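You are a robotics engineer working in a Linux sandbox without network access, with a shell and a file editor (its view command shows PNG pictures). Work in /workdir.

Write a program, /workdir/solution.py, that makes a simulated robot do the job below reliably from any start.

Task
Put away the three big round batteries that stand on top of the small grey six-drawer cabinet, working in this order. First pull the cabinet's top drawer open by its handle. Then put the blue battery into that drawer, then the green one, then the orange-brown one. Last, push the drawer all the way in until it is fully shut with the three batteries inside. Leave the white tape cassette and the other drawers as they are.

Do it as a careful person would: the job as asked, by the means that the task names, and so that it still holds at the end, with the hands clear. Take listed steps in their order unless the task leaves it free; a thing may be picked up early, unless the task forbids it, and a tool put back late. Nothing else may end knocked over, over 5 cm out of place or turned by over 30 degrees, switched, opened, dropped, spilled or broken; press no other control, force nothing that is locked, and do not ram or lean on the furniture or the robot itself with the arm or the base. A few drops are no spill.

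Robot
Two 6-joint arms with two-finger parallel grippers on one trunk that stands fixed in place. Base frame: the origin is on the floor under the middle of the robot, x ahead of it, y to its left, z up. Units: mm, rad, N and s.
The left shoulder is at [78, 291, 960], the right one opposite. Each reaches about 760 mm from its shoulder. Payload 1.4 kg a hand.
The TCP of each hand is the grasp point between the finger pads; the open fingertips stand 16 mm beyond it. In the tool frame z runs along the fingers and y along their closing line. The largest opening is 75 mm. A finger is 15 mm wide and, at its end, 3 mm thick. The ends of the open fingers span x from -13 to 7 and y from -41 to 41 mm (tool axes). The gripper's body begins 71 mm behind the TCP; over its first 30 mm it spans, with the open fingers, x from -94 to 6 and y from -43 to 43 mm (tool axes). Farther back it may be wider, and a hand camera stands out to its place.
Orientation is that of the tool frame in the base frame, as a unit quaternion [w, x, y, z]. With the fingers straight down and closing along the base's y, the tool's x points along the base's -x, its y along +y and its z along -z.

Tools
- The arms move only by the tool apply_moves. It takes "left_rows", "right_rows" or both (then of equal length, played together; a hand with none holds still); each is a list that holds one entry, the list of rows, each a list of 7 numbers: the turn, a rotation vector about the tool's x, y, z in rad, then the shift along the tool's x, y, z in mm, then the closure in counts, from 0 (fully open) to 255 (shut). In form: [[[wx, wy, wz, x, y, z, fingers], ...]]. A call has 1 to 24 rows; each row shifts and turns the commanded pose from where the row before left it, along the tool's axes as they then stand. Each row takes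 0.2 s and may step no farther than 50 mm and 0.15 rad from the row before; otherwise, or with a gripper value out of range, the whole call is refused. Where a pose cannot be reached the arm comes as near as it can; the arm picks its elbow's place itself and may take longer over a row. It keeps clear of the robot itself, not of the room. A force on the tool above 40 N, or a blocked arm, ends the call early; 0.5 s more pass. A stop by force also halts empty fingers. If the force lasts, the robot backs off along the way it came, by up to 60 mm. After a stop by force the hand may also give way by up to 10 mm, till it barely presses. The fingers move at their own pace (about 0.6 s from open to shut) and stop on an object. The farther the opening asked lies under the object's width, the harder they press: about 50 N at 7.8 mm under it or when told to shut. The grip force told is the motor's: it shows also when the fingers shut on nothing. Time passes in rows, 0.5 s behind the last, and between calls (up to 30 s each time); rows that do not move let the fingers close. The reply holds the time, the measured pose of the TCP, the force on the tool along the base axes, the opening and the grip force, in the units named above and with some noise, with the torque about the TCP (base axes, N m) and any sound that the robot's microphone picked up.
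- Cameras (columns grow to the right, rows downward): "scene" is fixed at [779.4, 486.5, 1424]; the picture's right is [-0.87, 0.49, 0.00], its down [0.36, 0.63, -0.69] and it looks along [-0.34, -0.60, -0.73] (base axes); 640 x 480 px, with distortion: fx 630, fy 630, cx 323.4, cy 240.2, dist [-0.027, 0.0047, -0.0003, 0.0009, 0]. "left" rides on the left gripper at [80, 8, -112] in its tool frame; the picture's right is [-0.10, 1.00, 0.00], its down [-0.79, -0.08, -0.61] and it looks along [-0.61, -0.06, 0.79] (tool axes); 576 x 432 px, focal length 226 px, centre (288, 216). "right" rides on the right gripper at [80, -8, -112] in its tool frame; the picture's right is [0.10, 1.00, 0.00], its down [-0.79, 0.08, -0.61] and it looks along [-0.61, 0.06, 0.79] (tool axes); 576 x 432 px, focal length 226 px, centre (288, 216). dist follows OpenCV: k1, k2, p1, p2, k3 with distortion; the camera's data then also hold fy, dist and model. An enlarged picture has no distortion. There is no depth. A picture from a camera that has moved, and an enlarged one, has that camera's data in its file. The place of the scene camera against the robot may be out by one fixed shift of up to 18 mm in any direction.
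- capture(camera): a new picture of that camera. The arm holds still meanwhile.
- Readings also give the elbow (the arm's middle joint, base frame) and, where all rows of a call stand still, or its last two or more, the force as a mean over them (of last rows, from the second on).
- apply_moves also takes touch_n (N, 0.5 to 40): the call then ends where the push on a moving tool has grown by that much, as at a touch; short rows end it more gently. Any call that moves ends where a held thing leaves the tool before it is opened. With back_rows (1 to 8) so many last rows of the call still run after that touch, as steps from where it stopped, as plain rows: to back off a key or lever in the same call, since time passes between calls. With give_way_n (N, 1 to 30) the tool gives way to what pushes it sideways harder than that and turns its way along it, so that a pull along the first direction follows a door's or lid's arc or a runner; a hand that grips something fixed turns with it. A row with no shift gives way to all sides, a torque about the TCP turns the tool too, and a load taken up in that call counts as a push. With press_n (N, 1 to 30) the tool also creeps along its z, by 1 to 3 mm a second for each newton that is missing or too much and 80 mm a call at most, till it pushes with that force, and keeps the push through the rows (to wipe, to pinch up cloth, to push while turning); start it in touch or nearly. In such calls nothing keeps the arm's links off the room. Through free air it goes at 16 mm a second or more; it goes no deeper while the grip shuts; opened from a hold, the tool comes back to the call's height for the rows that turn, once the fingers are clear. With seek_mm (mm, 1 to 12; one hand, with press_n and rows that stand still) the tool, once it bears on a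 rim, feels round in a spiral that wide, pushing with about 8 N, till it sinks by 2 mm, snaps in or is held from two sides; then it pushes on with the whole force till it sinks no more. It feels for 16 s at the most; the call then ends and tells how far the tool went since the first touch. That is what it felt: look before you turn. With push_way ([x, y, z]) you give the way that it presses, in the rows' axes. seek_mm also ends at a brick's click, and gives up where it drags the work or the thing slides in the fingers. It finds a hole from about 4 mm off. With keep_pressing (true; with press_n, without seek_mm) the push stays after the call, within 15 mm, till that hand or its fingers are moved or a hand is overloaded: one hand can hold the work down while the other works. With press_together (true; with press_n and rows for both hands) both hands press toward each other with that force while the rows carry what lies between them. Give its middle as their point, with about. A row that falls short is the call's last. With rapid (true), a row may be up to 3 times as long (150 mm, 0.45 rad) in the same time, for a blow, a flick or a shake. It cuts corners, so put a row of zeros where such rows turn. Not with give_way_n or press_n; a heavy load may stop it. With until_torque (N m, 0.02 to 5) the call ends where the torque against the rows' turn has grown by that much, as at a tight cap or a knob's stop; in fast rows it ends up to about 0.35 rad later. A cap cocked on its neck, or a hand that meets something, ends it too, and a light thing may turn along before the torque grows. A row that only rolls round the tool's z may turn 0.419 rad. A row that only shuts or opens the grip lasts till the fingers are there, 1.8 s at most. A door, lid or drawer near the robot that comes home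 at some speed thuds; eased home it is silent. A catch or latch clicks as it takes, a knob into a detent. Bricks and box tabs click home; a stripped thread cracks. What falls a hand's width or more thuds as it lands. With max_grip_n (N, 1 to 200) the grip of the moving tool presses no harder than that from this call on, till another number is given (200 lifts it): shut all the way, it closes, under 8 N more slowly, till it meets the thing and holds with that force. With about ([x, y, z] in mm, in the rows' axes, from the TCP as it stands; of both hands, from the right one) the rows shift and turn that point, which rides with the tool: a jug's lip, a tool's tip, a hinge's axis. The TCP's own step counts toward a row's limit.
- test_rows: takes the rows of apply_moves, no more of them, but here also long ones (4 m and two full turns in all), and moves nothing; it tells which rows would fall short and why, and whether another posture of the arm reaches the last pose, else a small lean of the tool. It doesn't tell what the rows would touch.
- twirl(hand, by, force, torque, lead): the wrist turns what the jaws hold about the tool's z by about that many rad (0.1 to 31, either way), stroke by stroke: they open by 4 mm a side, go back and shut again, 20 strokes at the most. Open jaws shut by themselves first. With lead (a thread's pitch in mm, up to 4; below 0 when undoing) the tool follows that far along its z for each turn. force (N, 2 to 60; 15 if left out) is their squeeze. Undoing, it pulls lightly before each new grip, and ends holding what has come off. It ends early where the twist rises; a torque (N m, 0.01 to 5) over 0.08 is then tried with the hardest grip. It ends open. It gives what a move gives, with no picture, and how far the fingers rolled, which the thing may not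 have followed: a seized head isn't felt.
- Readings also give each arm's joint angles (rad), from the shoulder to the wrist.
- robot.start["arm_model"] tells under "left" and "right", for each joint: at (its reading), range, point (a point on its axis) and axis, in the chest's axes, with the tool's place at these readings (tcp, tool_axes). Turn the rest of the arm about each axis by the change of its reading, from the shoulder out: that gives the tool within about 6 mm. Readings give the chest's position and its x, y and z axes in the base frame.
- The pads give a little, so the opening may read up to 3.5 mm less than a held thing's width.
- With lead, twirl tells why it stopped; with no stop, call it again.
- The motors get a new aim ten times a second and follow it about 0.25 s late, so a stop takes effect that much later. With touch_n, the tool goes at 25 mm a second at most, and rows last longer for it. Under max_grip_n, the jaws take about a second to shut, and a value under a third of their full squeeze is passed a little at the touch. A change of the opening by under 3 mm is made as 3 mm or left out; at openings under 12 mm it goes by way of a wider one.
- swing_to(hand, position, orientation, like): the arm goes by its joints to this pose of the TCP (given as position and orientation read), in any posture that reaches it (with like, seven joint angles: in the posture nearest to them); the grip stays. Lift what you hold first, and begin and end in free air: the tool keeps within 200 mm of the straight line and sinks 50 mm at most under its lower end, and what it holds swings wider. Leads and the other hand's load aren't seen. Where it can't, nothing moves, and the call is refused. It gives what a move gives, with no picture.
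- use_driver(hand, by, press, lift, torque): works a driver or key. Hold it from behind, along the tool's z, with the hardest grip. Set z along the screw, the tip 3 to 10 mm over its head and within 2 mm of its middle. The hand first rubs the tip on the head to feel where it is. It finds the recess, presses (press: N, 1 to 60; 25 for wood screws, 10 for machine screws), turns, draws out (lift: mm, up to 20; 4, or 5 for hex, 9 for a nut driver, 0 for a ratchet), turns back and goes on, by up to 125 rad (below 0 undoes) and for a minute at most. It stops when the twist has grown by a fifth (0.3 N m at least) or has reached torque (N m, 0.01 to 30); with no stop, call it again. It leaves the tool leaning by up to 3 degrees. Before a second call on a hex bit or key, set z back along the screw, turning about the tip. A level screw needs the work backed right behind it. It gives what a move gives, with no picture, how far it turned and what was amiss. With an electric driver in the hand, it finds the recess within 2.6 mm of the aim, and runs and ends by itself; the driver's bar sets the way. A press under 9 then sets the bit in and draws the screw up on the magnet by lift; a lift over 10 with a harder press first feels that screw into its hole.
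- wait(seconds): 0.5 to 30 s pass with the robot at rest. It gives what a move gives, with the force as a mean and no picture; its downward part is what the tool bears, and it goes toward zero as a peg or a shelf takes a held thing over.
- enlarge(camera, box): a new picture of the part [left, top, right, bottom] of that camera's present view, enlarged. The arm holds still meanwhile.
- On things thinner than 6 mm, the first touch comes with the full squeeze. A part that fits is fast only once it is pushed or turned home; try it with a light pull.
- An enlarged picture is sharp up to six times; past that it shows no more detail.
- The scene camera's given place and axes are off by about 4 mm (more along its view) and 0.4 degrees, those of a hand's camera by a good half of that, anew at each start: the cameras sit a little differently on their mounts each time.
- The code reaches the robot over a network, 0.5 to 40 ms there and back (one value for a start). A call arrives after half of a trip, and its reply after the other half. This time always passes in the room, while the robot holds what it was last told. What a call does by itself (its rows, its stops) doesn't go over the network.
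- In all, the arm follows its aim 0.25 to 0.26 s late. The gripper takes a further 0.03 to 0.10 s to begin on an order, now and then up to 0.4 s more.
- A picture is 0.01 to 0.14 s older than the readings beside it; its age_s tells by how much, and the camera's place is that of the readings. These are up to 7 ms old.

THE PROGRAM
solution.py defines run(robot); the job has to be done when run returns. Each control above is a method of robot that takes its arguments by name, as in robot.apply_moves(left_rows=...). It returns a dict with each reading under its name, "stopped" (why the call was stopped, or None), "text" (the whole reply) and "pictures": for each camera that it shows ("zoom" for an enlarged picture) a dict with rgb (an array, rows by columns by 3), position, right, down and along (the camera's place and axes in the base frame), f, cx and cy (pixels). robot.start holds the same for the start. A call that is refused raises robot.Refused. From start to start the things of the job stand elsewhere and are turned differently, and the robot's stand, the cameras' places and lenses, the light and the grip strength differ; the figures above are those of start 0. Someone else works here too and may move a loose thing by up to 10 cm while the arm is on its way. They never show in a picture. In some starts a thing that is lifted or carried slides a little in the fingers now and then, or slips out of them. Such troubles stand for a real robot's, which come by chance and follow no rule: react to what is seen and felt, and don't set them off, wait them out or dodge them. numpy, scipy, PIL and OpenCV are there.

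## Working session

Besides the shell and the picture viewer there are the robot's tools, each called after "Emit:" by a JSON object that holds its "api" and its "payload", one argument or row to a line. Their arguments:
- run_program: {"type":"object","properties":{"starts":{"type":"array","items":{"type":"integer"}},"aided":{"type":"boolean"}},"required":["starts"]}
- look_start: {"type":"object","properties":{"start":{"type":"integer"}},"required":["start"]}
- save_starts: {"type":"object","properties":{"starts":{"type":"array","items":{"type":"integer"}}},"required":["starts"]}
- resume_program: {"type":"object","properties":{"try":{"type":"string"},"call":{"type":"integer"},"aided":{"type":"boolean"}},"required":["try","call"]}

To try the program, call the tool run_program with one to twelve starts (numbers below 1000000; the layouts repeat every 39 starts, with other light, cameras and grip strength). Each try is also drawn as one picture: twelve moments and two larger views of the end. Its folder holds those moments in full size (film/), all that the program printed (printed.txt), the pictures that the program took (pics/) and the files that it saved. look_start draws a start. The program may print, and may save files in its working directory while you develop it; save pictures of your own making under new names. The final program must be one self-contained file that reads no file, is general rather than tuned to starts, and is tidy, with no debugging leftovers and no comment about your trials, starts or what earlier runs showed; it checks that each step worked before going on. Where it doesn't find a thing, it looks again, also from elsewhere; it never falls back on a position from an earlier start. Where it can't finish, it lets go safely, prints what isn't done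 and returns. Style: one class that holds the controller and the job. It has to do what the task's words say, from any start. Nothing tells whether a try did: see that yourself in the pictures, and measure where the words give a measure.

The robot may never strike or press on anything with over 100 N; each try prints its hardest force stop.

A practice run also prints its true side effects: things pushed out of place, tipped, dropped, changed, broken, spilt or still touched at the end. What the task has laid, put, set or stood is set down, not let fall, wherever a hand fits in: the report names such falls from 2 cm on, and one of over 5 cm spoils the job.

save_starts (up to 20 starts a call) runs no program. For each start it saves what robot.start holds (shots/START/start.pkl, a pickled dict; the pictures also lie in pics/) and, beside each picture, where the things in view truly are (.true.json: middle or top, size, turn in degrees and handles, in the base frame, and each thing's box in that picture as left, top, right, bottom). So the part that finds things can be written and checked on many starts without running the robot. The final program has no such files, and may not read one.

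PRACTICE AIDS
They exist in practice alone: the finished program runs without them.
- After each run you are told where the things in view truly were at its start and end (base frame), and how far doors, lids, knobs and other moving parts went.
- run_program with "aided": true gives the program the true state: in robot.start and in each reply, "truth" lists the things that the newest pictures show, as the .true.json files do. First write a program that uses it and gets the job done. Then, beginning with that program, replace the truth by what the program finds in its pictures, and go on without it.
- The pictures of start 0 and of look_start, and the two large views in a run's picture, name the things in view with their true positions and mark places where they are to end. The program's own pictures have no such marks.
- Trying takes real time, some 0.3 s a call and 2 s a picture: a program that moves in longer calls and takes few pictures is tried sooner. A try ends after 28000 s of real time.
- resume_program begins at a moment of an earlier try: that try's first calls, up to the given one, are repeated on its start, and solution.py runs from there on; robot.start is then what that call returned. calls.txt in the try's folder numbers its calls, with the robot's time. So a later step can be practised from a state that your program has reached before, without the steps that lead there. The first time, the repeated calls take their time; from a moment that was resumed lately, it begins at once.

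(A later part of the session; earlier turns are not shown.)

```bash
cd /workdir && cat src/a_base.py src/e_arm.py src/f_ctl.py
```

```text
"""Put three batteries away in the top drawer of the small grey cabinet."""
import collections
import contextlib
import functools
import itertools
import re
from types import SimpleNamespace

import cv2
import numpy as np
from scipy.ndimage import gaussian_filter1d
from scipy.optimize import least_squares
from scipy.spatial.transform import Rotation

X, Y, Z = np.eye(3)
HANDS = ("left", "right")

# The cabinet's frame (mm): origin on the floor under the middle of its front, x into it, z up.
HALF_WIDTH, DEPTH, TOP = 140.0, 400.0, 620.0
SEAM_Y = 118.0
DRAWER_TOP, DRAWER_PITCH = 600.0, 96.0
PANEL = 15.0
INNER_Y, WALL_TOP, FLOOR = 100.0, 574.0, 516.0
HANDLE_OUT, HANDLE_Z, BAR = 40.0, 552.0, 13.0

# The batteries, in the order of the task, with the shares of red, green and blue in their bands.
COLOURS = {"blue": (0.19, 0.29, 0.52), "green": (0.25, 0.48, 0.27), "orange-brown": (0.55, 0.28, 0.17)}
CELL_RADIUS, CELL_LENGTH = 16.5, 60.0
BAND_RADIUS, BAND_HALF, BAND_MIDDLE = 16.8, 19.3, 36.7
CELL_MIDDLE = (CELL_LENGTH / 2 - BAND_MIDDLE) * Z
CASSETTE_LABEL, CASSETTE_RADIUS, CASSETTE_HEIGHT = (0.46, 0.43, 0.11), 52.0, 20.0

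# The arms (mm): links, the TCP from the wrist's centre, the hand camera's housing.
SHOULDER_OUT, UPPER_ARM, FOREARM, WRIST_LINK, FOREARM_BEND = 20.0, 264.0, 252.24, 74.0, 0.2402
FULL_STRETCH = UPPER_ARM + FOREARM
TCP_FROM_WRIST = np.array([44.0, 0.0, 166.4])
CAMERA_HOUSING = np.array([87.0, 0.0, -121.0])
FULL_OPENING, FINGER_END = 75.0, 16.0
SHOULDER, WRIST = 1, 3
FRICTION_LAG = np.array([0.003, 0.011, 0.006, 0.006, 0.007, 0.006])


# ------------------------------------------------------------------ poses

def turn(rotvec):
    rotvec = np.asarray(rotvec, float)
    return Rotation.from_rotvec(rotvec.reshape(-1, 3)).as_matrix().reshape(rotvec.shape + (3,))


def turn_about(axis, angle):
    return turn(np.asarray(angle, float)[..., None] * axis)


def rotvec_of(matrix):
    return Rotation.from_matrix(matrix).as_rotvec()


def unit(v):
    return v / np.maximum(np.linalg.norm(v, axis=-1, keepdims=True), 1e-9)


def grid(*values):
    """All combinations of the values, one to a row."""
    return np.array(list(itertools.product(*values)), float)


def pose(position, axes):
    position, axes = np.asarray(position, float), np.asarray(axes, float)
    out = np.zeros(np.broadcast_shapes(position.shape[:-1], axes.shape[:-2]) + (4, 4))
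    out[..., :3, :3], out[..., :3, 3], out[..., 3, 3] = axes, position, 1
    return out


def inverse(frame):
    return pose(-frame[:3, :3].T @ frame[:3, 3], frame[:3, :3].T)


def carry(frame, points):
    """Points given in `frame`, in the frame that `frame` is given in."""
    return np.asarray(points, float) @ frame[:3, :3].T + frame[:3, 3]


def nudged(frame, shift, rotvec=(0, 0, 0)):
    """`frame` shifted, and turned about its own origin, along the outer axes."""
    return pose(frame[..., :3, 3] + shift, turn(rotvec) @ frame[..., :3, :3])


def difference(frame, other):
    """The shift and the turn that take `other` to `frame`."""
    return np.r_[frame[:3, 3] - other[:3, 3], rotvec_of(frame[:3, :3] @ other[:3, :3].T)]


def is_near(frame, other, distance, angle=np.inf):
    change = difference(frame, other)
    return np.linalg.norm(change[:3]) < distance and np.linalg.norm(change[3:]) < angle


def halfway(frame, other):
    return nudged(frame, *np.split(difference(other, frame) / 2, 2))


def aim(heading, tilt):
    """Tool axes with the fingers raised from straight down toward a heading, closing level."""
    return turn_about(Z, heading) @ turn_about(Y, np.pi - np.asarray(tilt))


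def pointed(axes, wanted):
    """Axes turned the least that brings their z onto a direction."""
    return turn(unit(np.cross(axes[:, 2], wanted)) * np.arccos(np.clip(axes[:, 2] @ wanted, -1, 1))) @ axes


def along_path(corners, step, angle=0.12):
    """Poses at even steps along straight legs, without the first corner."""
    poses = []
    for a, b in zip(corners, corners[1:]):
        change = difference(b, a)
        count = int(np.ceil(max(np.linalg.norm(change[:3]) / step, np.linalg.norm(change[3:]) / angle, 1)))
        part = np.arange(1, count + 1)[:, None] / count
        poses.append(nudged(a, part * change[:3], part * change[3:]))
    return np.concatenate(poses)


# ------------------------------------------------------------------ the arm and the gripper

def arm_posture(shoulder, tools):
    """For tool poses in the base frame: the six joint angles, the stretch, and each joint's twist at the TCP."""
    position, axes = tools[..., :3, 3], tools[..., :3, :3]
    wrist = position - axes @ TCP_FROM_WRIST
    out = wrist - shoulder
    heading = np.arctan2(out[..., 1], out[..., 0])
    plane = turn_about(Z, heading)
    local = np.swapaxes(plane, -1, -2) @ axes
    pitch = np.arctan2(local[..., 0, 2], local[..., 2, 2]) % (2 * np.pi)
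    ahead = np.hypot(out[..., 0], out[..., 1]) - SHOULDER_OUT - WRIST_LINK * np.sin(pitch)
    up = out[..., 2] - WRIST_LINK * np.cos(pitch)
    stretch = np.hypot(ahead, up)
    bend = np.arccos(np.clip((stretch ** 2 - UPPER_ARM ** 2 - FOREARM ** 2) / (2 * UPPER_ARM * FOREARM), -1, 1))
    lift = np.arctan2(ahead, up) - np.arctan2(FOREARM * np.sin(bend), UPPER_ARM + FOREARM * np.cos(bend))
    elbow = bend + FOREARM_BEND
    angles = np.stack([heading, lift, elbow, pitch - lift - elbow, np.arcsin(np.clip(-local[..., 1, 2], -1, 1)),
                       np.arctan2(local[..., 1, 0], local[..., 1, 1])], -1)

    def in_plane(angle):
        return np.sin(angle)[..., None] * plane[..., 0] + np.cos(angle)[..., None] * Z

    upper = shoulder + SHOULDER_OUT * plane[..., 0]
    joints = [(shoulder, plane[..., 2]), (upper, plane[..., 1]), (upper + UPPER_ARM * in_plane(lift), plane[..., 1]),
              (wrist - WRIST_LINK * in_plane(pitch), plane[..., 1]), (wrist, in_plane(pitch + np.pi / 2)),
              (wrist, axes[..., 2])]
    twists = [np.concatenate([np.cross(axis, position - point), axis], -1) for point, axis in joints]
    return angles, stretch, np.stack(twists, -1)


def finger_points(opening):
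    """Points on the two fingers, in the tool's frame."""
    points = []
    for z, back, thickness in ((16, -11, 3.5), (5, -18, 6.5), (-6, -27, 10), (-17, -36, 14), (-28, -45, 20),
                               (-40, -64, 28.5), (-58, -94, 28.5)):
        for x in np.linspace(7, back, 2 + (-back) // 24):
            points += [(x, opening / 2, z), (x, opening / 2 + thickness, z)]
    return np.array(points), np.array(points) * [1, -1, 1]


def gripper_balls(hand, opening):
    """Balls (x, y, z, radius) that make up the gripper with its camera, in the tool's frame."""
    housing = CAMERA_HOUSING + (8 if hand == "left" else -8) * Y
    corners = housing + grid((-12, 12), (-12, 12), (-12, 12)) @ turn_about(Y, -0.66).T
    points = np.concatenate([*finger_points(opening), corners])
    balls = [np.c_[points, np.zeros(len(points))], [[*housing, 13]],
             grid((-2, -44, -86), np.arange(-50, 51, 20), [-68], [9]),
             grid(np.arange(0, 71, 17), [housing[1]], [-118], [8]),
             grid([-44], [0], (-100, -130, -166, -200), [33]), [[-112, 0, -166, 44]]]
    return np.concatenate(balls)


def cell_balls(cell):
    """Balls that outline a battery: along its middle, and points round both rims."""
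    ring = CELL_RADIUS * np.c_[DIRECTIONS[::4], np.zeros(8)]
    low, high = -BAND_MIDDLE, CELL_LENGTH - BAND_MIDDLE
    points = np.concatenate([ring + low * Z, ring + high * Z, [(low + CELL_RADIUS) * Z, (high - CELL_RADIUS) * Z]])
    return np.c_[carry(cell, points), np.r_[np.zeros(16), CELL_RADIUS, CELL_RADIUS]]


def clearance(tools, balls, boxes, cylinders):
    """For each tool pose, the least gap between the balls and the boxes and cylinders (pose, radius, low, high)."""
    tools = tools.astype(np.float32)
    points = balls[:, :3].astype(np.float32) @ np.swapaxes(tools[..., :3, :3], -1, -2) + tools[..., None, :3, 3]

    def gap(outside):
        return np.sqrt(sum(np.maximum(d, 0) ** 2 for d in outside)) + np.minimum(np.maximum.reduce(outside), 0)

    least = np.full(points.shape[:-1], 1e3, np.float32)
    for low, high in np.asarray(boxes, np.float32):
        outside = [np.maximum(low[i] - points[..., i], points[..., i] - high[i]) for i in range(3)]
        least = np.minimum(least, gap(outside))
    for frame, radius, low, high in cylinders:
        x, y, z = np.moveaxis((points - frame[:3, 3].astype(np.float32)) @ frame[:3, :3].astype(np.float32), -1, 0)
        least = np.minimum(least, gap([np.hypot(x, y) - radius, np.maximum(low - z, z - high)]))
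    return (least - balls[:, 3]).min(-1)


def hide_gripper(view, mount, opening, border=4.0):
    """Take the gripper out of the free part of a hand camera's picture; `mount` is the camera in the tool's frame."""
    covered = np.zeros(view["free"].shape, np.uint8)
    for finger in finger_points(opening):
        for z0, z1 in itertools.pairwise(np.unique(finger[:, 2])):
            part = finger[(finger[:, 2] == z0) | (finger[:, 2] == z1)]
            cv2.fillConvexPoly(covered, cv2.convexHull(project(view, mount, part).astype(np.int32)), 1)
    body = grid((-94, 8), (-60, 60), (-57, -125))
    cv2.fillConvexPoly(covered, cv2.convexHull(project(view, mount, body).astype(np.int32)), 1)
    view["free"] &= cv2.distanceTransform(1 - covered, cv2.DIST_L2, 3) > border * view["f"] / 140


class BatteryJob:
    """The robot's controller and the job. Poses are true ones in the cabinet's frame unless said otherwise."""

    # Where the parts of the calibration lie in the state: the cabinet (x, y, heading), the scene
    # camera (shift, turn), and for each arm its joints' offsets and the tool's further shift and turn.
    PARTS = {"cabinet": slice(0, 3), "scene": slice(3, 9), "left": slice(9, 21), "right": slice(21, 33)}
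    SIGMAS = np.r_[60, 60, 0.12, [11] * 3, [0.006] * 3, ([0.016] * 3 + [0.036] * 3 + [4] * 3 + [0.008] * 3) * 2]
    DRIFT = {"scene": np.repeat([0.7, 0.0005], 3), "hand": np.repeat([0, 1.2, 0.006], [6, 3, 3])}

    CATCH_RANGE, OPEN_ENOUGH, WIDE_OPEN = 22.0, 120.0, 260.0
    LOOKOUT_REACH = 350.0
    RISES = (22, 40, 60, 82, 105)
    REST_ROWS = 3
    STEADY_MARGIN = 2.3
    LEAST_SLACK = 4.0
    FIRM_BITE = 9.5
    WORTH_CLEARING = 12.0
    LIGHT_GRIP = 7.0
    WRIST_NEAREST = 250.0

    def __init__(self, robot):
        self.robot, self.reading = robot, robot.start
        self.command, self.opening, self.shoulder, self.limits, self.mount, self.first_twists = ({} for _ in range(6))
        chest = np.array(robot.start["chest position"])
        for hand in HANDS:
            model = robot.start["arm_model"][hand]
            self.command[hand] = self.read_pose(hand)
            self.opening[hand] = robot.start[hand + "_width"]
            self.shoulder[hand] = chest + [*model["point"][0][:2], model["point"][1][2]]
            self.first_twists[hand] = arm_posture(self.shoulder[hand], self.command[hand])[2]
            ranges = np.delete(model["range"], 2, axis=0)
            ranges[0], ranges[2, 0], ranges[4] = (-2.0, 2.0), -np.inf, ranges[4] - np.pi / 2
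            self.limits[hand] = ranges.T
            self.mount[hand] = inverse(self.command[hand]) @ make_view(robot.start["pictures"][hand])["camera"]
        self.scene = make_view(robot.start["pictures"]["scene"])
        self.lens = {"scene": self.scene, **{hand: make_view(robot.start["pictures"][hand]) for hand in HANDS}}
        self.state, self.covariance = np.zeros(len(self.SIGMAS)), np.diag(self.SIGMAS ** 2)
        self.slide, self.cells, self.cassette = 0.0, {}, None
        self.sighted = dict.fromkeys(HANDS, np.zeros(3))
        self.hold, self.grey, self.misses, self.moved = None, {}, [], []

    # -------------------------------------------------------------- readings and their correction

    def read_pose(self, hand):
        """The tool's pose as the motors tell it, in the base frame."""
        w, x, y, z = self.reading[hand + "_orientation"]
        return pose(self.reading[hand + "_position"], Rotation.from_quat([x, y, z, w]).as_matrix())

    def width(self, hand):
        return self.reading[hand + "_width"]

    def cabinet(self, state=None):
        x, y, heading = (self.state if state is None else state)[self.PARTS["cabinet"]]
        return pose([x, y, 0], turn_about(Z, heading))

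    def reading_error(self, hand, read, state):
        """The shift and the turn from tool poses as read to the true ones; the shift grows from the first pose on."""
        offsets = state[self.PARTS[hand]]
        twist = arm_posture(self.shoulder[hand], read)[2] @ offsets[:6]
        shift = twist[..., :3] - self.first_twists[hand][:3] @ offsets[:6] + offsets[6:9] + self.sighted[hand]
        return shift, twist[..., 3:] + read[..., :3, :3] @ offsets[9:]

    def true_pose(self, hand, read=None, state=None):
        read = self.read_pose(hand) if read is None else read
        state = self.state if state is None else state
        return inverse(self.cabinet(state)) @ nudged(read, *self.reading_error(hand, read, state))

    def as_read(self, hand, tools):
        """What the motors would tell with the tool at these poses."""
        read = true = self.cabinet() @ tools
        for _ in range(2):
            shift, rotvec = self.reading_error(hand, read, self.state)
            read = nudged(true, -shift, -rotvec)
        return read

    def stretch_limit(self, hand, tools):
        """How near its full stretch the arm stays steady round these poses (mm): how much farther out
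        than they it can go, and the margin that is left there as read."""
        read, true = (FULL_STRETCH - arm_posture(self.shoulder[hand], poses)[1]
                      for poses in (self.as_read(hand, tools), self.cabinet() @ tools))
        least = np.maximum(np.abs(read - true) / 2 + 0.8, self.STEADY_MARGIN)
        left = least * (1 - (read - true) / (2 * least + 1.3)) ** 2
        return true - left, least

    def room(self, hand, tools):
        """How far these poses leave the joints from their ends (rad) and the arm from its reach (mm)."""
        angles = arm_posture(self.shoulder[hand], self.as_read(hand, tools))[0]
        low, high = self.limits[hand]
        return np.minimum(angles - low, high - angles).min(-1), self.stretch_limit(hand, tools)[0]

    def shoulder_at(self, hand):
        return carry(inverse(self.cabinet()), self.shoulder[hand])

    def heading_to(self, hand, points):
        out = points - self.shoulder_at(hand)
        return np.arctan2(out[..., 1], out[..., 0])

    # -------------------------------------------------------------- moving

    def rows_for(self, hand, path):
        """The rows that take the command through poses as read."""
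        closure = round(255 * (1 - self.opening[hand] / FULL_OPENING))
        steps = [inverse(a) @ b for a, b in zip([self.command[hand], *path], path)]
        return [[*rotvec_of(step[:3, :3]).tolist(), *step[:3, 3].tolist(), closure] for step in steps]

    def within_reach(self, hand, read, margin):
        """Poses as read, drawn back on the level as far as it takes to leave that margin from full stretch."""
        for _ in range(4):
            excess = np.maximum(arm_posture(self.shoulder[hand], read)[1] - FULL_STRETCH + margin, 0)
            read = nudged(read, -excess[..., None] * unit((read[..., :3, 3] - self.shoulder[hand]) * [1, 1, 0]))
        return read

    def eased(self, hand, path):
        """A path with its rows halved wherever a stretched arm's elbow would turn so fast that the hand sways."""
        for _ in range(5):
            bend = arm_posture(self.shoulder[hand], np.array(path))[0][:, 2] - FOREARM_BEND
            for i in np.flatnonzero(np.abs(np.diff(np.log(bend + 0.2))) > 0.1)[::-1]:
                path.insert(i + 1, halfway(path[i], path[i + 1]))
        return path

    def leading(self, hand, corners, step):
        """Commands that run ahead of a path by as much as the joints' friction will hold the tool back."""
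        path = np.array([self.read_pose(hand), *along_path([self.read_pose(hand), *corners], step)])
        angles, _, twists = arm_posture(self.shoulder[hand], path)
        lead = (twists[1:] @ (FRICTION_LAG * np.tanh(np.diff(angles, axis=0) / 0.004))[..., None])[..., 0]
        return nudged(path[1:], lead[:, :3], lead[:, 3:])

    def play(self, hand, corners, step=48.0, margin=STEADY_MARGIN, **options):
        """Take the command through poses as read and let the arm come to rest. Returns why it ended early, if so."""
        corners = self.within_reach(hand, np.array(corners), margin) if len(corners) else [self.command[hand]]
        path = along_path([self.command[hand], *corners], step, 0.145)
        path = self.eased(hand, [self.command[hand], *path])[1:] + [path[-1]] * self.REST_ROWS
        for first in range(0, len(path), 24):
            part = path[first:first + 24]
            self.reading = self.robot.apply_moves(**{hand + "_rows": [self.rows_for(hand, part)]}, **options)
            short = [text for key, text in self.reading.items() if "out of reach" in key]
            if self.reading["stopped"] or short:
                trouble = self.reading["stopped"] or short[0]
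                self.command[hand] = self.read_pose(hand)
                if not self.reading["stopped"]:
                    self.hold_here(hand)
                return trouble
            self.command[hand] = part[-1]
        return None

    def hold_here(self, hand):
        """Set the command to the pose as read; where a row has fallen short, it isn't known."""
        with contextlib.suppress(self.robot.Refused):
            self.reading = self.robot.swing_to(
                hand=hand, position=list(self.reading[hand + "_position"]),
                orientation=list(self.reading[hand + "_orientation"]), like=list(self.reading[hand + "_joint angles"]))

    def move(self, hand, corners, step=38.0):
        trouble = self.play(hand, self.leading(hand, self.as_read(hand, np.array(corners)), step))
        if trouble:
            raise InterruptedError(f"the {hand} arm was stopped: {trouble}")

    def shift(self, hand, by, step=20.0, margin=STEADY_MARGIN):
        """Shift the command, so that what it already makes up for stays made up for."""
        return self.play(hand, [nudged(self.command[hand], self.cabinet()[:3, :3] @ by)], step, margin)

    def swing(self, hand, joint, aside, rise, margin):
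        """Move the TCP along its closing line and up by the first joint and one more, leaving the elbow at rest."""
        path, count = [self.command[hand]], int(np.hypot(aside, rise) // 4) + 1
        for _ in range(count):
            twists = arm_posture(self.shoulder[hand], path[-1])[2][:, [0, joint]]
            angles = np.linalg.solve([path[-1][:3, 1] @ twists[:3], twists[2]], [aside / count, rise / count])
            path.append(nudged(path[-1], *np.split(twists @ angles, 2)))
        self.play(hand, path[1:], margin=margin)

    def take_up_play(self, hand, margin):
        """Raise the shoulder's command till the arm just follows; else the hand would dip as the elbow bends."""
        height = self.read_pose(hand)[2, 3]
        for _ in range(12):
            self.swing(hand, SHOULDER, 0, 3.9, margin)
            if self.read_pose(hand)[2, 3] > height + 1.5:
                break

    def settle(self, hand, target, tolerance=1.5, tries=4):
        """Make up for the joints' friction until the tool is at the target."""
        goal = self.as_read(hand, target)
        for _ in range(tries):
            miss = difference(goal, self.read_pose(hand))
            command = nudged(self.command[hand], miss[:3], 0.5 * miss[3:])
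            if np.linalg.norm(miss[:3]) < tolerance or np.linalg.norm(command[:3, 3] - goal[:3, 3]) > 22:
                break
            self.play(hand, [command])
        return np.linalg.norm(difference(goal, self.read_pose(hand))[:3])

    def grip(self, hand, opening, force=200.0):
        """Open or shut the fingers and wait for them."""
        self.opening[hand] = opening
        self.play(hand, [], max_grip_n=force)
        return self.width(hand)

    def first_short_row(self, hand, corners):
        """The index of the first of these poses that the robot says it cannot get to, else their number."""
        reply = self.robot.test_rows(**{hand + "_rows": [self.rows_for(hand, self.as_read(hand, np.array(corners)))]})
        short = [text for key, text in reply.items() if "fall short" in key and "row" in str(text)]
        return int(re.search(r"\d+", short[0]).group()) - 1 if short else len(corners)

    def can_pass(self, hand, corners):
        return self.first_short_row(hand, corners) == len(corners)

    # -------------------------------------------------------------- seeing

    def camera_of(self, view, state=None):
        state = self.state if state is None else state
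        if view["name"] == "scene":
            offsets = state[self.PARTS["scene"]]
            return inverse(self.cabinet(state)) @ nudged(view["camera"], offsets[:3], offsets[3:])
        mount = self.mount[view["name"]]
        return self.true_pose(view["name"], view["camera"] @ inverse(mount), state) @ mount

    def picture(self, name, around=None, size=None):
        """A new picture, enlarged to about `size` mm around a point of the cabinet's frame if one is given."""
        box = None
        if around is not None:
            lens = self.lens[name]
            camera = self.camera_of(lens) if name == "scene" else self.true_pose(name) @ self.mount[name]
            frame = np.array(lens["free"].shape[::-1])
            part = size * lens["f"] / np.linalg.norm(around - camera[:3, 3]) / frame[0]
            half = np.clip(part, 0.2, 1) * frame / 2
            middle = np.clip(project(lens, camera, around), half, frame - half)
            if part < 0.9 and np.isfinite(middle).all():
                box = [int(v) for v in (*(middle - half), *(middle + half))]
        reply = self.robot.enlarge(camera=name, box=box) if box else self.robot.capture(camera=name)
        view = make_view(reply["pictures"]["zoom" if box else name], name)
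        if name != "scene":
            hide_gripper(view, self.mount[name], self.width(name))
        return view

    def calibrate(self, view, start=None):
        """Correct the state by where the cabinet's edges lie in a picture. Returns their support, 0 if too weak."""
        name, part = view["name"], self.PARTS[view["name"]]
        self.sighted[name], covariance = np.zeros(3), self.covariance.copy()
        covariance[part, part] += np.diag(self.DRIFT["scene" if name == "scene" else "hand"] ** 2)
        expected = self.camera_of(view)
        slopes = np.zeros((6, len(self.state)))
        for i in np.r_[self.PARTS["cabinet"], part]:
            probe = 0.01 * self.SIGMAS[i]
            slopes[:, i] = difference(self.camera_of(view, self.state + probe * np.eye(len(self.state))[i]),
                                      expected) / probe
        spread = slopes @ covariance @ slopes.T
        if start is None:
            camera, support, share, information = track_camera(view, expected, self.slide, spread)
        else:
            pieces = edge_pieces(start[:3, 3], self.slide)
            camera, support, share, information = refine_camera(view, start, pieces, expected, np.linalg.inv(spread))
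        if support < 15 or share < 0.5:
            return 0.0
        gain = covariance @ slopes.T @ np.linalg.inv(spread)
        for _ in range(2):
            self.state = self.state + gain @ difference(camera, self.camera_of(view))
        self.covariance = covariance + gain @ (np.linalg.inv(information) - spread) @ gain.T
        return support

    def look(self, name, around=None, size=None):
        view = self.picture(name, around, size)
        view["support"] = self.calibrate(view)
        return view

    def look_round(self):
        """Pictures of the cabinet's top and the drawer by all cameras."""
        middle = np.array([(DEPTH - self.slide) / 2, 0, TOP])
        return [self.look(name, middle, 650 + self.slide) for name in ("scene", *HANDS)]

    def hide_others(self, view, camera, name, blobs, within=np.inf):
        """The picture with the other batteries not free round the blobs of this one, since they may hide a part."""
        covered = np.zeros(view["free"].shape, np.uint8)
        ring = (CELL_RADIUS + 3) * np.c_[DIRECTIONS, np.zeros(len(DIRECTIONS))]
        rims = np.concatenate([ring + z * Z for z in np.linspace(-BAND_MIDDLE, CELL_LENGTH - BAND_MIDDLE + 3, 8)])
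        for other, cell in self.cells.items():
            pixels = project(view, camera, carry(cell, rims))
            pixels = pixels[np.isfinite(pixels).all(1)]
            if other != name and len(pixels) > 2 and np.linalg.norm((cell - camera)[:3, 3]) < within:
                cv2.fillConvexPoly(covered, cv2.convexHull(pixels.astype(np.int32)), 1)
        for blob in blobs:
            cv2.fillConvexPoly(covered, blob.astype(np.int32), 0)
        return dict(view, free=view["free"] & (covered == 0))

    def best_cell(self, name, views):
        """The battery at rest that best explains all the pictures, or None."""
        seen = []
        for view in views:
            camera = self.camera_of(view)
            blobs = colour_blobs(view, COLOURS[name], grey_of(view, camera))
            seen.append((self.hide_others(view, camera, name, blobs), camera, blobs))
        best, most = None, 0.6
        for view, camera, blobs in seen:
            for cell in cell_guesses(view, camera, blobs, self.slide):
                sightings = [(v, c, max((overlap(v, c, blob, cell, self.slide) for blob in b), default=0))
                             for v, c, b in seen]
                score = sum(match for _, _, match in sightings)
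                known = np.zeros(3) if self.is_news(name, cell, 20) else self.cells[name][:3, 2]
                score *= (1.0 if is_standing(cell) else 0.93) * (1.0 if known.any() else 0.95)
                if score > most:
                    best, most = cell if is_standing(cell) else white_end_back(cell, sightings, known), score
        return best

    def is_news(self, name, cell, distance):
        """Whether a battery wasn't known to be within that distance of there."""
        return name not in self.cells or np.linalg.norm((cell - self.cells[name])[:3, 3]) > distance

    def note_things(self, views):
        """Note where the batteries and the cassette are. Returns the names of the batteries seen."""
        for _ in range(2):
            found = {name: cell for name in COLOURS if (cell := self.best_cell(name, views)) is not None}
            changed = any(self.is_news(name, cell, 5) for name, cell in found.items())
            self.cells.update(found)
            if not changed:
                break
        labels = []
        for view in views:
            camera = self.camera_of(view)
            for blob in colour_blobs(view, CASSETTE_LABEL, grey_of(view, camera)):
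                spot, area = blob_spot(view, camera, blob, TOP + CASSETTE_HEIGHT)
                if 500 < area < 5000 and over(TOP, spot, 0, 0):
                    labels.append((cv2.contourArea(blob.astype(np.float32)), spot))
        if labels:
            self.cassette = max(labels, key=lambda label: label[0])[1]
        return set(found)

    def measure_slide(self, views):
        """How far the pictures show the drawer drawn out, by the dark gap behind its front; None if there is none."""
        cameras = [self.camera_of(view) for view in views]
        slides = np.arange(PANEL + 8, 330)
        steps = [np.mean([step_across(v, c, PANEL - slide) for v, c in zip(views, cameras)]) for slide in slides]
        return float(slides[np.argmax(steps)]) if max(steps) > 0.4 else None
```

```bash
cd /workdir && cat src/g_plan.py
```

```text
    # -------------------------------------------------------------- planning

    def cylinders(self, without=None, margin=0.0):
        """The loose things, as `clearance` takes them."""
        things = [(cell, CELL_RADIUS + margin, -BAND_MIDDLE - (0 if is_standing(cell) else 1),
                   CELL_LENGTH - BAND_MIDDLE + (1 if is_standing(cell) else 14))
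                  for name, cell in self.cells.items() if name != without]
        if self.cassette is not None:
            things.append((pose(self.cassette, np.eye(3)), CASSETTE_RADIUS + margin, -CASSETTE_HEIGHT, 0))
        return things

    def boxes(self):
        """The cabinet, the drawer and its handle."""
        handle = [(-self.slide - HANDLE_OUT - BAR / 2, -62, HANDLE_Z - 9), (-self.slide, 62, HANDLE_Z + 9)]
        return np.concatenate([cabinet_boxes(self.slide), [handle]])

    def route(self, hand, start, goal, balls, name):
        """Corners of a way up, across and down for a held battery: the lowest one that is clear and within reach,
        if possible with the cabinet's top or the drawer under it all along."""
        level, ways = max(start[2, 3], goal[2, 3]), []
        across = unit(np.cross(Z, goal[:3, 3] - start[:3, 3]))
        for rise, aside in itertools.product(self.RISES, (0, 50, -50, 100, -100)):
            a, b = (nudged(end, (level + rise - end[2, 3]) * Z) for end in (start, goal))
            corners = [a, nudged(halfway(a, b), aside * across), b]
            path = along_path([a, *corners], 12)
            overhang = np.max(np.abs(path[:, 1, 3]) - np.where(path[:, 0, 3] < 10, INNER_Y - 22, HALF_WIDTH - 10))
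            ways.append((rise + 0.1 * abs(aside) + max(overhang, 0), corners, path))
        for _, corners, path in sorted(ways, key=lambda way: way[0]):
            joints, stretch = self.room(hand, path)
            if (joints.min() > 0.03 and stretch.min() > 1
                    and clearance(path, balls, self.boxes(), self.cylinders(name)).min() > self.RISES[0] - 6):
                return [*corners, goal]
        return None

    def grasp_choices(self, hand, cell):
        """Tool poses that would take a battery, with how well the fingers get round it (mm past its widest part)."""
        headings = self.heading_to(hand, cell[:3, 3]) + np.radians([-4, 4, *np.arange(-70, 71, 10)])
        if is_standing(cell):
            kinds = [(tilt, 16, 15) for tilt in (10, 18, 25, 32, 38, 44, 49, 54, 59)]
            kinds += [(tilt, 10, 12) for tilt in (54, 59, 63)]
            headings, tilts, bites, depths = np.array([(heading, *kind) for heading in headings for kind in kinds]).T
            spots, past = cell[:3, 3] + (CELL_LENGTH - BAND_MIDDLE - depths[:, None]) * Z, bites
        else:
            headings = np.r_[headings, np.arctan2(cell[1, 2], cell[0, 2]) + np.arange(4) * np.pi / 2]
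            headings, tilts, nearer = grid(headings, (-20, -5, 10, 20, 30, 38, 44, 49, 54, 57, 62, 68), (0, 12, 24)).T
            along = turn_about(Z, headings)[..., 0] @ cell[:3, 2]
            spots = carry(cell, CELL_MIDDLE - (nearer * along)[:, None] * Z)
            past = np.interp(np.abs(tilts), [0, 40], [9, 5]) - 0.4 * nearer * (np.abs(along) < 0.5)
            bites = 16 - 0.25 * nearer
        axes = aim(headings, np.radians(tilts))
        tools = pose(spots - (FINGER_END - past[:, None]) * axes[..., 2], axes)
        keep = self.room(hand, tools)[1] > self.LEAST_SLACK
        return tools[keep], bites[keep]

    def stretched_choices(self, hand, cell):
        """The same for the arm at the end of its reach: the farther the battery, the flatter and higher the fingers."""
        headings = self.heading_to(hand, cell[:3, 3]) + np.radians(np.arange(-15, 16, 3))
        kinds = (49, 25), (54, 24), (57, 22), (60, 19), (63, 15), (66, 11), (69, 7), (71, 4), (73, 0), (75, 2), (77, 2)
        headings, tilts, depths = np.array([(heading, *kind) for heading in headings for kind in kinds]).T
        axes = aim(headings, np.radians(tilts))
        ends = cell[:3, 3] + (TOP + CELL_LENGTH - depths[:, None] - cell[2, 3]) * Z
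        tools, bites = pose(ends - FINGER_END * axes[..., 2], axes), 0
        for _ in range(3):
            spare = self.stretch_limit(hand, tools)[0]
            tools, bites = nudged(tools, spare[:, None] * unit(axes[..., 2] * [1, 1, 0])), bites + spare
        keep = (bites > -12) & (bites < 18) & is_standing(cell)
        return tools[keep], np.minimum(bites, np.where(depths < 7, self.FIRM_BITE - 0.5, np.inf))[keep]

    def hover_over(self, hand, grasps):
        """Poses behind and above grasps, with all of the gripper higher than the batteries."""
        balls = gripper_balls(hand, FULL_OPENING)
        lowest = (grasps[..., 2:3, :3] @ balls[:, :3].T - balls[:, 3]).min(-1) + grasps[..., 2:3, 3]
        rise = np.maximum(TOP + CELL_LENGTH + 18 - lowest, 50)
        return nudged(grasps, rise * Z - 25 * grasps[..., :3, 2] * [1, 1, 0])

    def grasp_plans(self, hand, name):
        """The feasible ways for a hand to take a battery, as (merit, tool pose, tilt, bite, opening)."""
        cell, plans = self.cells[name], []
        tools, bites = map(np.concatenate, zip(self.grasp_choices(hand, cell), self.stretched_choices(hand, cell)))
        if not len(tools):
            return plans
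        tilts = np.round(np.degrees(np.arccos(-tools[:, 2, 2])))
        widths = np.array([width_across(tool, cell) for tool in tools])
        joints, stretch = self.room(hand, tools)
        hovers = self.hover_over(hand, tools)
        joints = np.minimum(joints, self.room(hand, hovers)[0])
        way = tools + np.array([0, 0.25, 0.5, 0.75])[:, None, None, None] * (hovers - tools)
        sight = np.c_[np.linspace(self.mount[hand][:3, 3], np.zeros(3), 8)[:6], np.zeros(6)]
        worth = 0.6 * np.clip(clearance(tools, sight, [], self.cylinders(name)), -15, 18)
        for missed in self.misses:
            if missed.hand == hand and np.linalg.norm((missed.tool - cell)[:3, 3]) < 50:
                worth -= 8 * (0.4 + (((tools - missed.tool)[:, :3, :3] ** 2).sum((1, 2)) < 0.06))
        for opening in (FULL_OPENING, 58.0):
            balls = gripper_balls(hand, opening)
            beside = clearance(way, balls, [], self.cylinders(name)).min(0)
            gaps = np.minimum(beside, clearance(tools, balls, self.boxes(), []) + 3)
            leeway = np.where(stretch < self.LEAST_SLACK, np.minimum(beside - 10, 10 + gaps / 3), gaps)
            merits = (worth + 1.5 * np.minimum(leeway, 16)
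                      + 25 * np.minimum(joints, 0.25) - 0.12 * np.abs(tilts - 20)
                      + np.interp(stretch, [1, self.LEAST_SLACK, 20], [0, 6, 12])
                      + np.interp(bites, [-30, 7, 10, 15], [-130, 26, 32, 38])
                      + np.interp(tools[:, 2, 3] - cell[2, 3], [12, 24], [0, -11]) + 0.15 * opening - 0.3 * widths)
            plans += [(merits[i], tools[i], tilts[i], bites[i], opening)
                      for i in np.flatnonzero((gaps > 4) & (joints > 0.06) & (opening > widths + 12))]
        return sorted(plans, key=lambda plan: -plan[0])

    def place_plans(self, hand, name, tool, held, level):
        """Where a battery, sitting as `held` in `tool`, can be set down on the drawer's floor or
        the cabinet's top, as (merit, tool pose, battery pose), best first."""
        cell = tool @ held
        standing = is_standing(cell)
        height = level + rest_height(standing)
        if level == FLOOR:
            spots = grid(np.arange(-28, PANEL - self.slide + 25, -14), np.arange(-70, 71, 14), [height])
        else:
            spots = grid(np.arange(40, 260, 20), np.arange(-100, 101, 20), [height])
        if not len(spots):
            return []
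        axes = pointed(cell[:3, :3], unit(cell[:3, 2] * (Z if standing else X + Y)))
        closing = (axes @ held[:3, :3].T)[:, 1]
        turns = (self.heading_to(hand, spots)[:, None] + np.radians(np.arange(-50, 51, 10))
                 - np.arctan2(-closing[0], closing[1]))
        cells = pose(spots[:, None], turn_about(Z, turns) @ axes).reshape(-1, 4, 4)
        tools = cells @ inverse(held)
        joints, stretch = self.room(hand, tools)
        wrists = carry(self.cabinet(), tools[:, :3, 3] - tools[:, :3, :3] @ TCP_FROM_WRIST)
        keep = (joints > 0.1) & (stretch > 6) & (wrists[:, 0] > self.WRIST_NEAREST)
        if not keep.any():
            return []
        cells, tools, joints, stretch = cells[keep], tools[keep], joints[keep], stretch[keep]
        things, balls = self.cylinders(name), gripper_balls(hand, self.release_opening(held))
        gaps = clearance(tools, balls, [], things)
        for rise, allowance in ((0, 0), (25, -6), (50, -6)) if level == FLOOR else ((0, 12),):
            gaps = np.minimum(gaps, clearance(nudged(tools, rise * Z), balls, self.boxes(), []) + allowance)
        outline = cell_balls(np.eye(4))
        beside = clearance(cells, outline, [], things)
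        gaps = np.minimum(gaps, beside)
        merits = 1.5 * np.minimum(gaps, 18) + 0.2 * np.minimum(stretch, 25) + 25 * np.minimum(joints, 0.3)
        spots = cells[:, :3, 3]
        if level == FLOOR:
            walls = clearance(nudged(cells, 40 * Z), outline, self.boxes(), [])
            gaps = np.minimum(gaps, walls)
            merits += 0.5 * np.minimum(walls, 24) + 0.03 * np.abs(spots[:, 1]) + 0.015 * spots[:, 0]
        else:
            nearest = np.min([np.linalg.norm((spots - self.shoulder_at(h))[:, :2], axis=1) for h in HANDS], axis=0)
            lanes = [(nudged(other, by * unit((self.shoulder_at(h) - other[:3, 3]) * [1, 1, 0])), *shape)
                     for other, *shape in things if not in_drawer(other) and other[2, 3] > TOP + CASSETTE_HEIGHT
                     for h in HANDS for by in (60, 120)]
            merits += 0.3 * np.minimum(beside, 70) + 0.3 * np.minimum(clearance(cells, outline, [], lanes), 50)
            merits -= 0.15 * nearest
        return [(merits[i], tools[i], cells[i]) for i in np.argsort(-merits)[:40] if gaps[i] > 7]

    def plan_pick(self, name, hands=HANDS):
        """The best way to take a battery, or None."""
        cell, plans = self.cells[name], []
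        for hand in hands:
            tried = set()
            for merit, tool, tilt, bite, opening in self.grasp_plans(hand, name):
                held = as_held(tool, cell)
                kind = tilt, round(held_width(held))
                if kind in tried or len(tried) == 5:
                    continue
                tried.add(kind)
                places = bite >= self.FIRM_BITE and self.place_plans(hand, name, tool, held, FLOOR)
                plans.append(SimpleNamespace(name=name, hand=hand, tool=tool, bite=bite, opening=opening,
                                             merit=merit + (places[0][0] if places else 20)))
        return max(plans, key=lambda plan: plan.merit, default=None)

    def ease_of_taking(self, name, without=None):
        """The merit of the best grasp of a battery, if need be with another one out of the way."""
        cells = self.cells
        self.cells = {other: cell for other, cell in cells.items() if other != without}
        merit = max((plan[0] for hand in HANDS for plan in self.grasp_plans(hand, name)), default=-200)
        self.cells = cells
        return merit

    def next_pick(self, name):
        """A plan to take this battery, or first an easier one that is too much in its way; None if there is none."""
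        wanted = self.ease_of_taking(name) + max(self.WORTH_CLEARING - 7 * len(self.misses), 4)
        in_the_way = [other for other, cell in self.cells.items() if other not in (name, *self.moved)
                      and not in_drawer(cell) and self.ease_of_taking(name, other) > wanted]
        plans = filter(None, map(self.plan_pick, [name, *in_the_way]))
        return max(plans, key=lambda plan: plan.merit, default=None)

    def release_opening(self, held):
        return min(held_width(held) + 21, FULL_OPENING)

    def handle_pose(self, slide, roll, lean):
        """The grip on the handle: one finger behind the bar, leaning away from the cabinet while that is near."""
        tilt = np.radians(np.interp(slide, [0, 20, 130], [35, 35, 10]))
        axes = aim(0, tilt) @ turn_about(Z, roll) @ turn_about(Y, lean)
        return pose([-slide - HANDLE_OUT, 0, HANDLE_Z] - 2 * axes[:, 2], axes)

    def handle_approach(self, grip):
        """From well above the handle to just before the fingers are round it."""
        if grip[0, 3] > -120:
            before = nudged(grip, -45 * unit(grip[:3, 2] - 0.3 * Z))
            offsets = (-10, 130), (-5, 20)
        else:
            before = nudged(grip, -50 * unit(grip[:3, 2] * [0.4, 1, 1]))
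            offsets = (80, 130), (2, 12)
        return [*(nudged(before, [x, 0, TOP + z - before[2, 3]]) for x, z in offsets), before]

    def plan_handle(self, slides):
        """The hand and the grip that can take the drawer farthest through these slides and get away from it,
        as (hand, roll, lean, how many of the slides), or None."""
        ranked = []
        for hand, roll, lean in itertools.product(HANDS, np.radians([-90, 90]), np.radians([0, -12, 12, -24, 24])):
            grips = [self.handle_pose(slide, roll, lean) for slide in slides]
            ways = np.array([[*self.handle_approach(grip), grip] for grip in grips])
            joints, stretch = (room.min(1) for room in self.room(hand, ways))
            fine = np.cumprod((joints > 0.12) & (stretch > 8)).sum()
            if fine > 1:
                merit = min(joints[:fine].min(), 0.3) + min(stretch[:fine].min(), 30) / 100 - 0.3 * abs(lean)
                ranked.append((merit, hand, roll, lean, ways[:fine]))
        best, most = None, 1
        for _, hand, roll, lean, ways in sorted(ranked, key=lambda plan: -plan[0]):
            count = len(ways)
            if count > most:
                count = self.first_short_row(hand, [*ways[0, :3], *ways[:, 3]]) - 3
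            while count > most and not self.can_pass(hand, along_path(ways[count - 1], 25)):
                count -= 1
            if count > most:
                best, most = (hand, roll, lean, count), count
        return best
```

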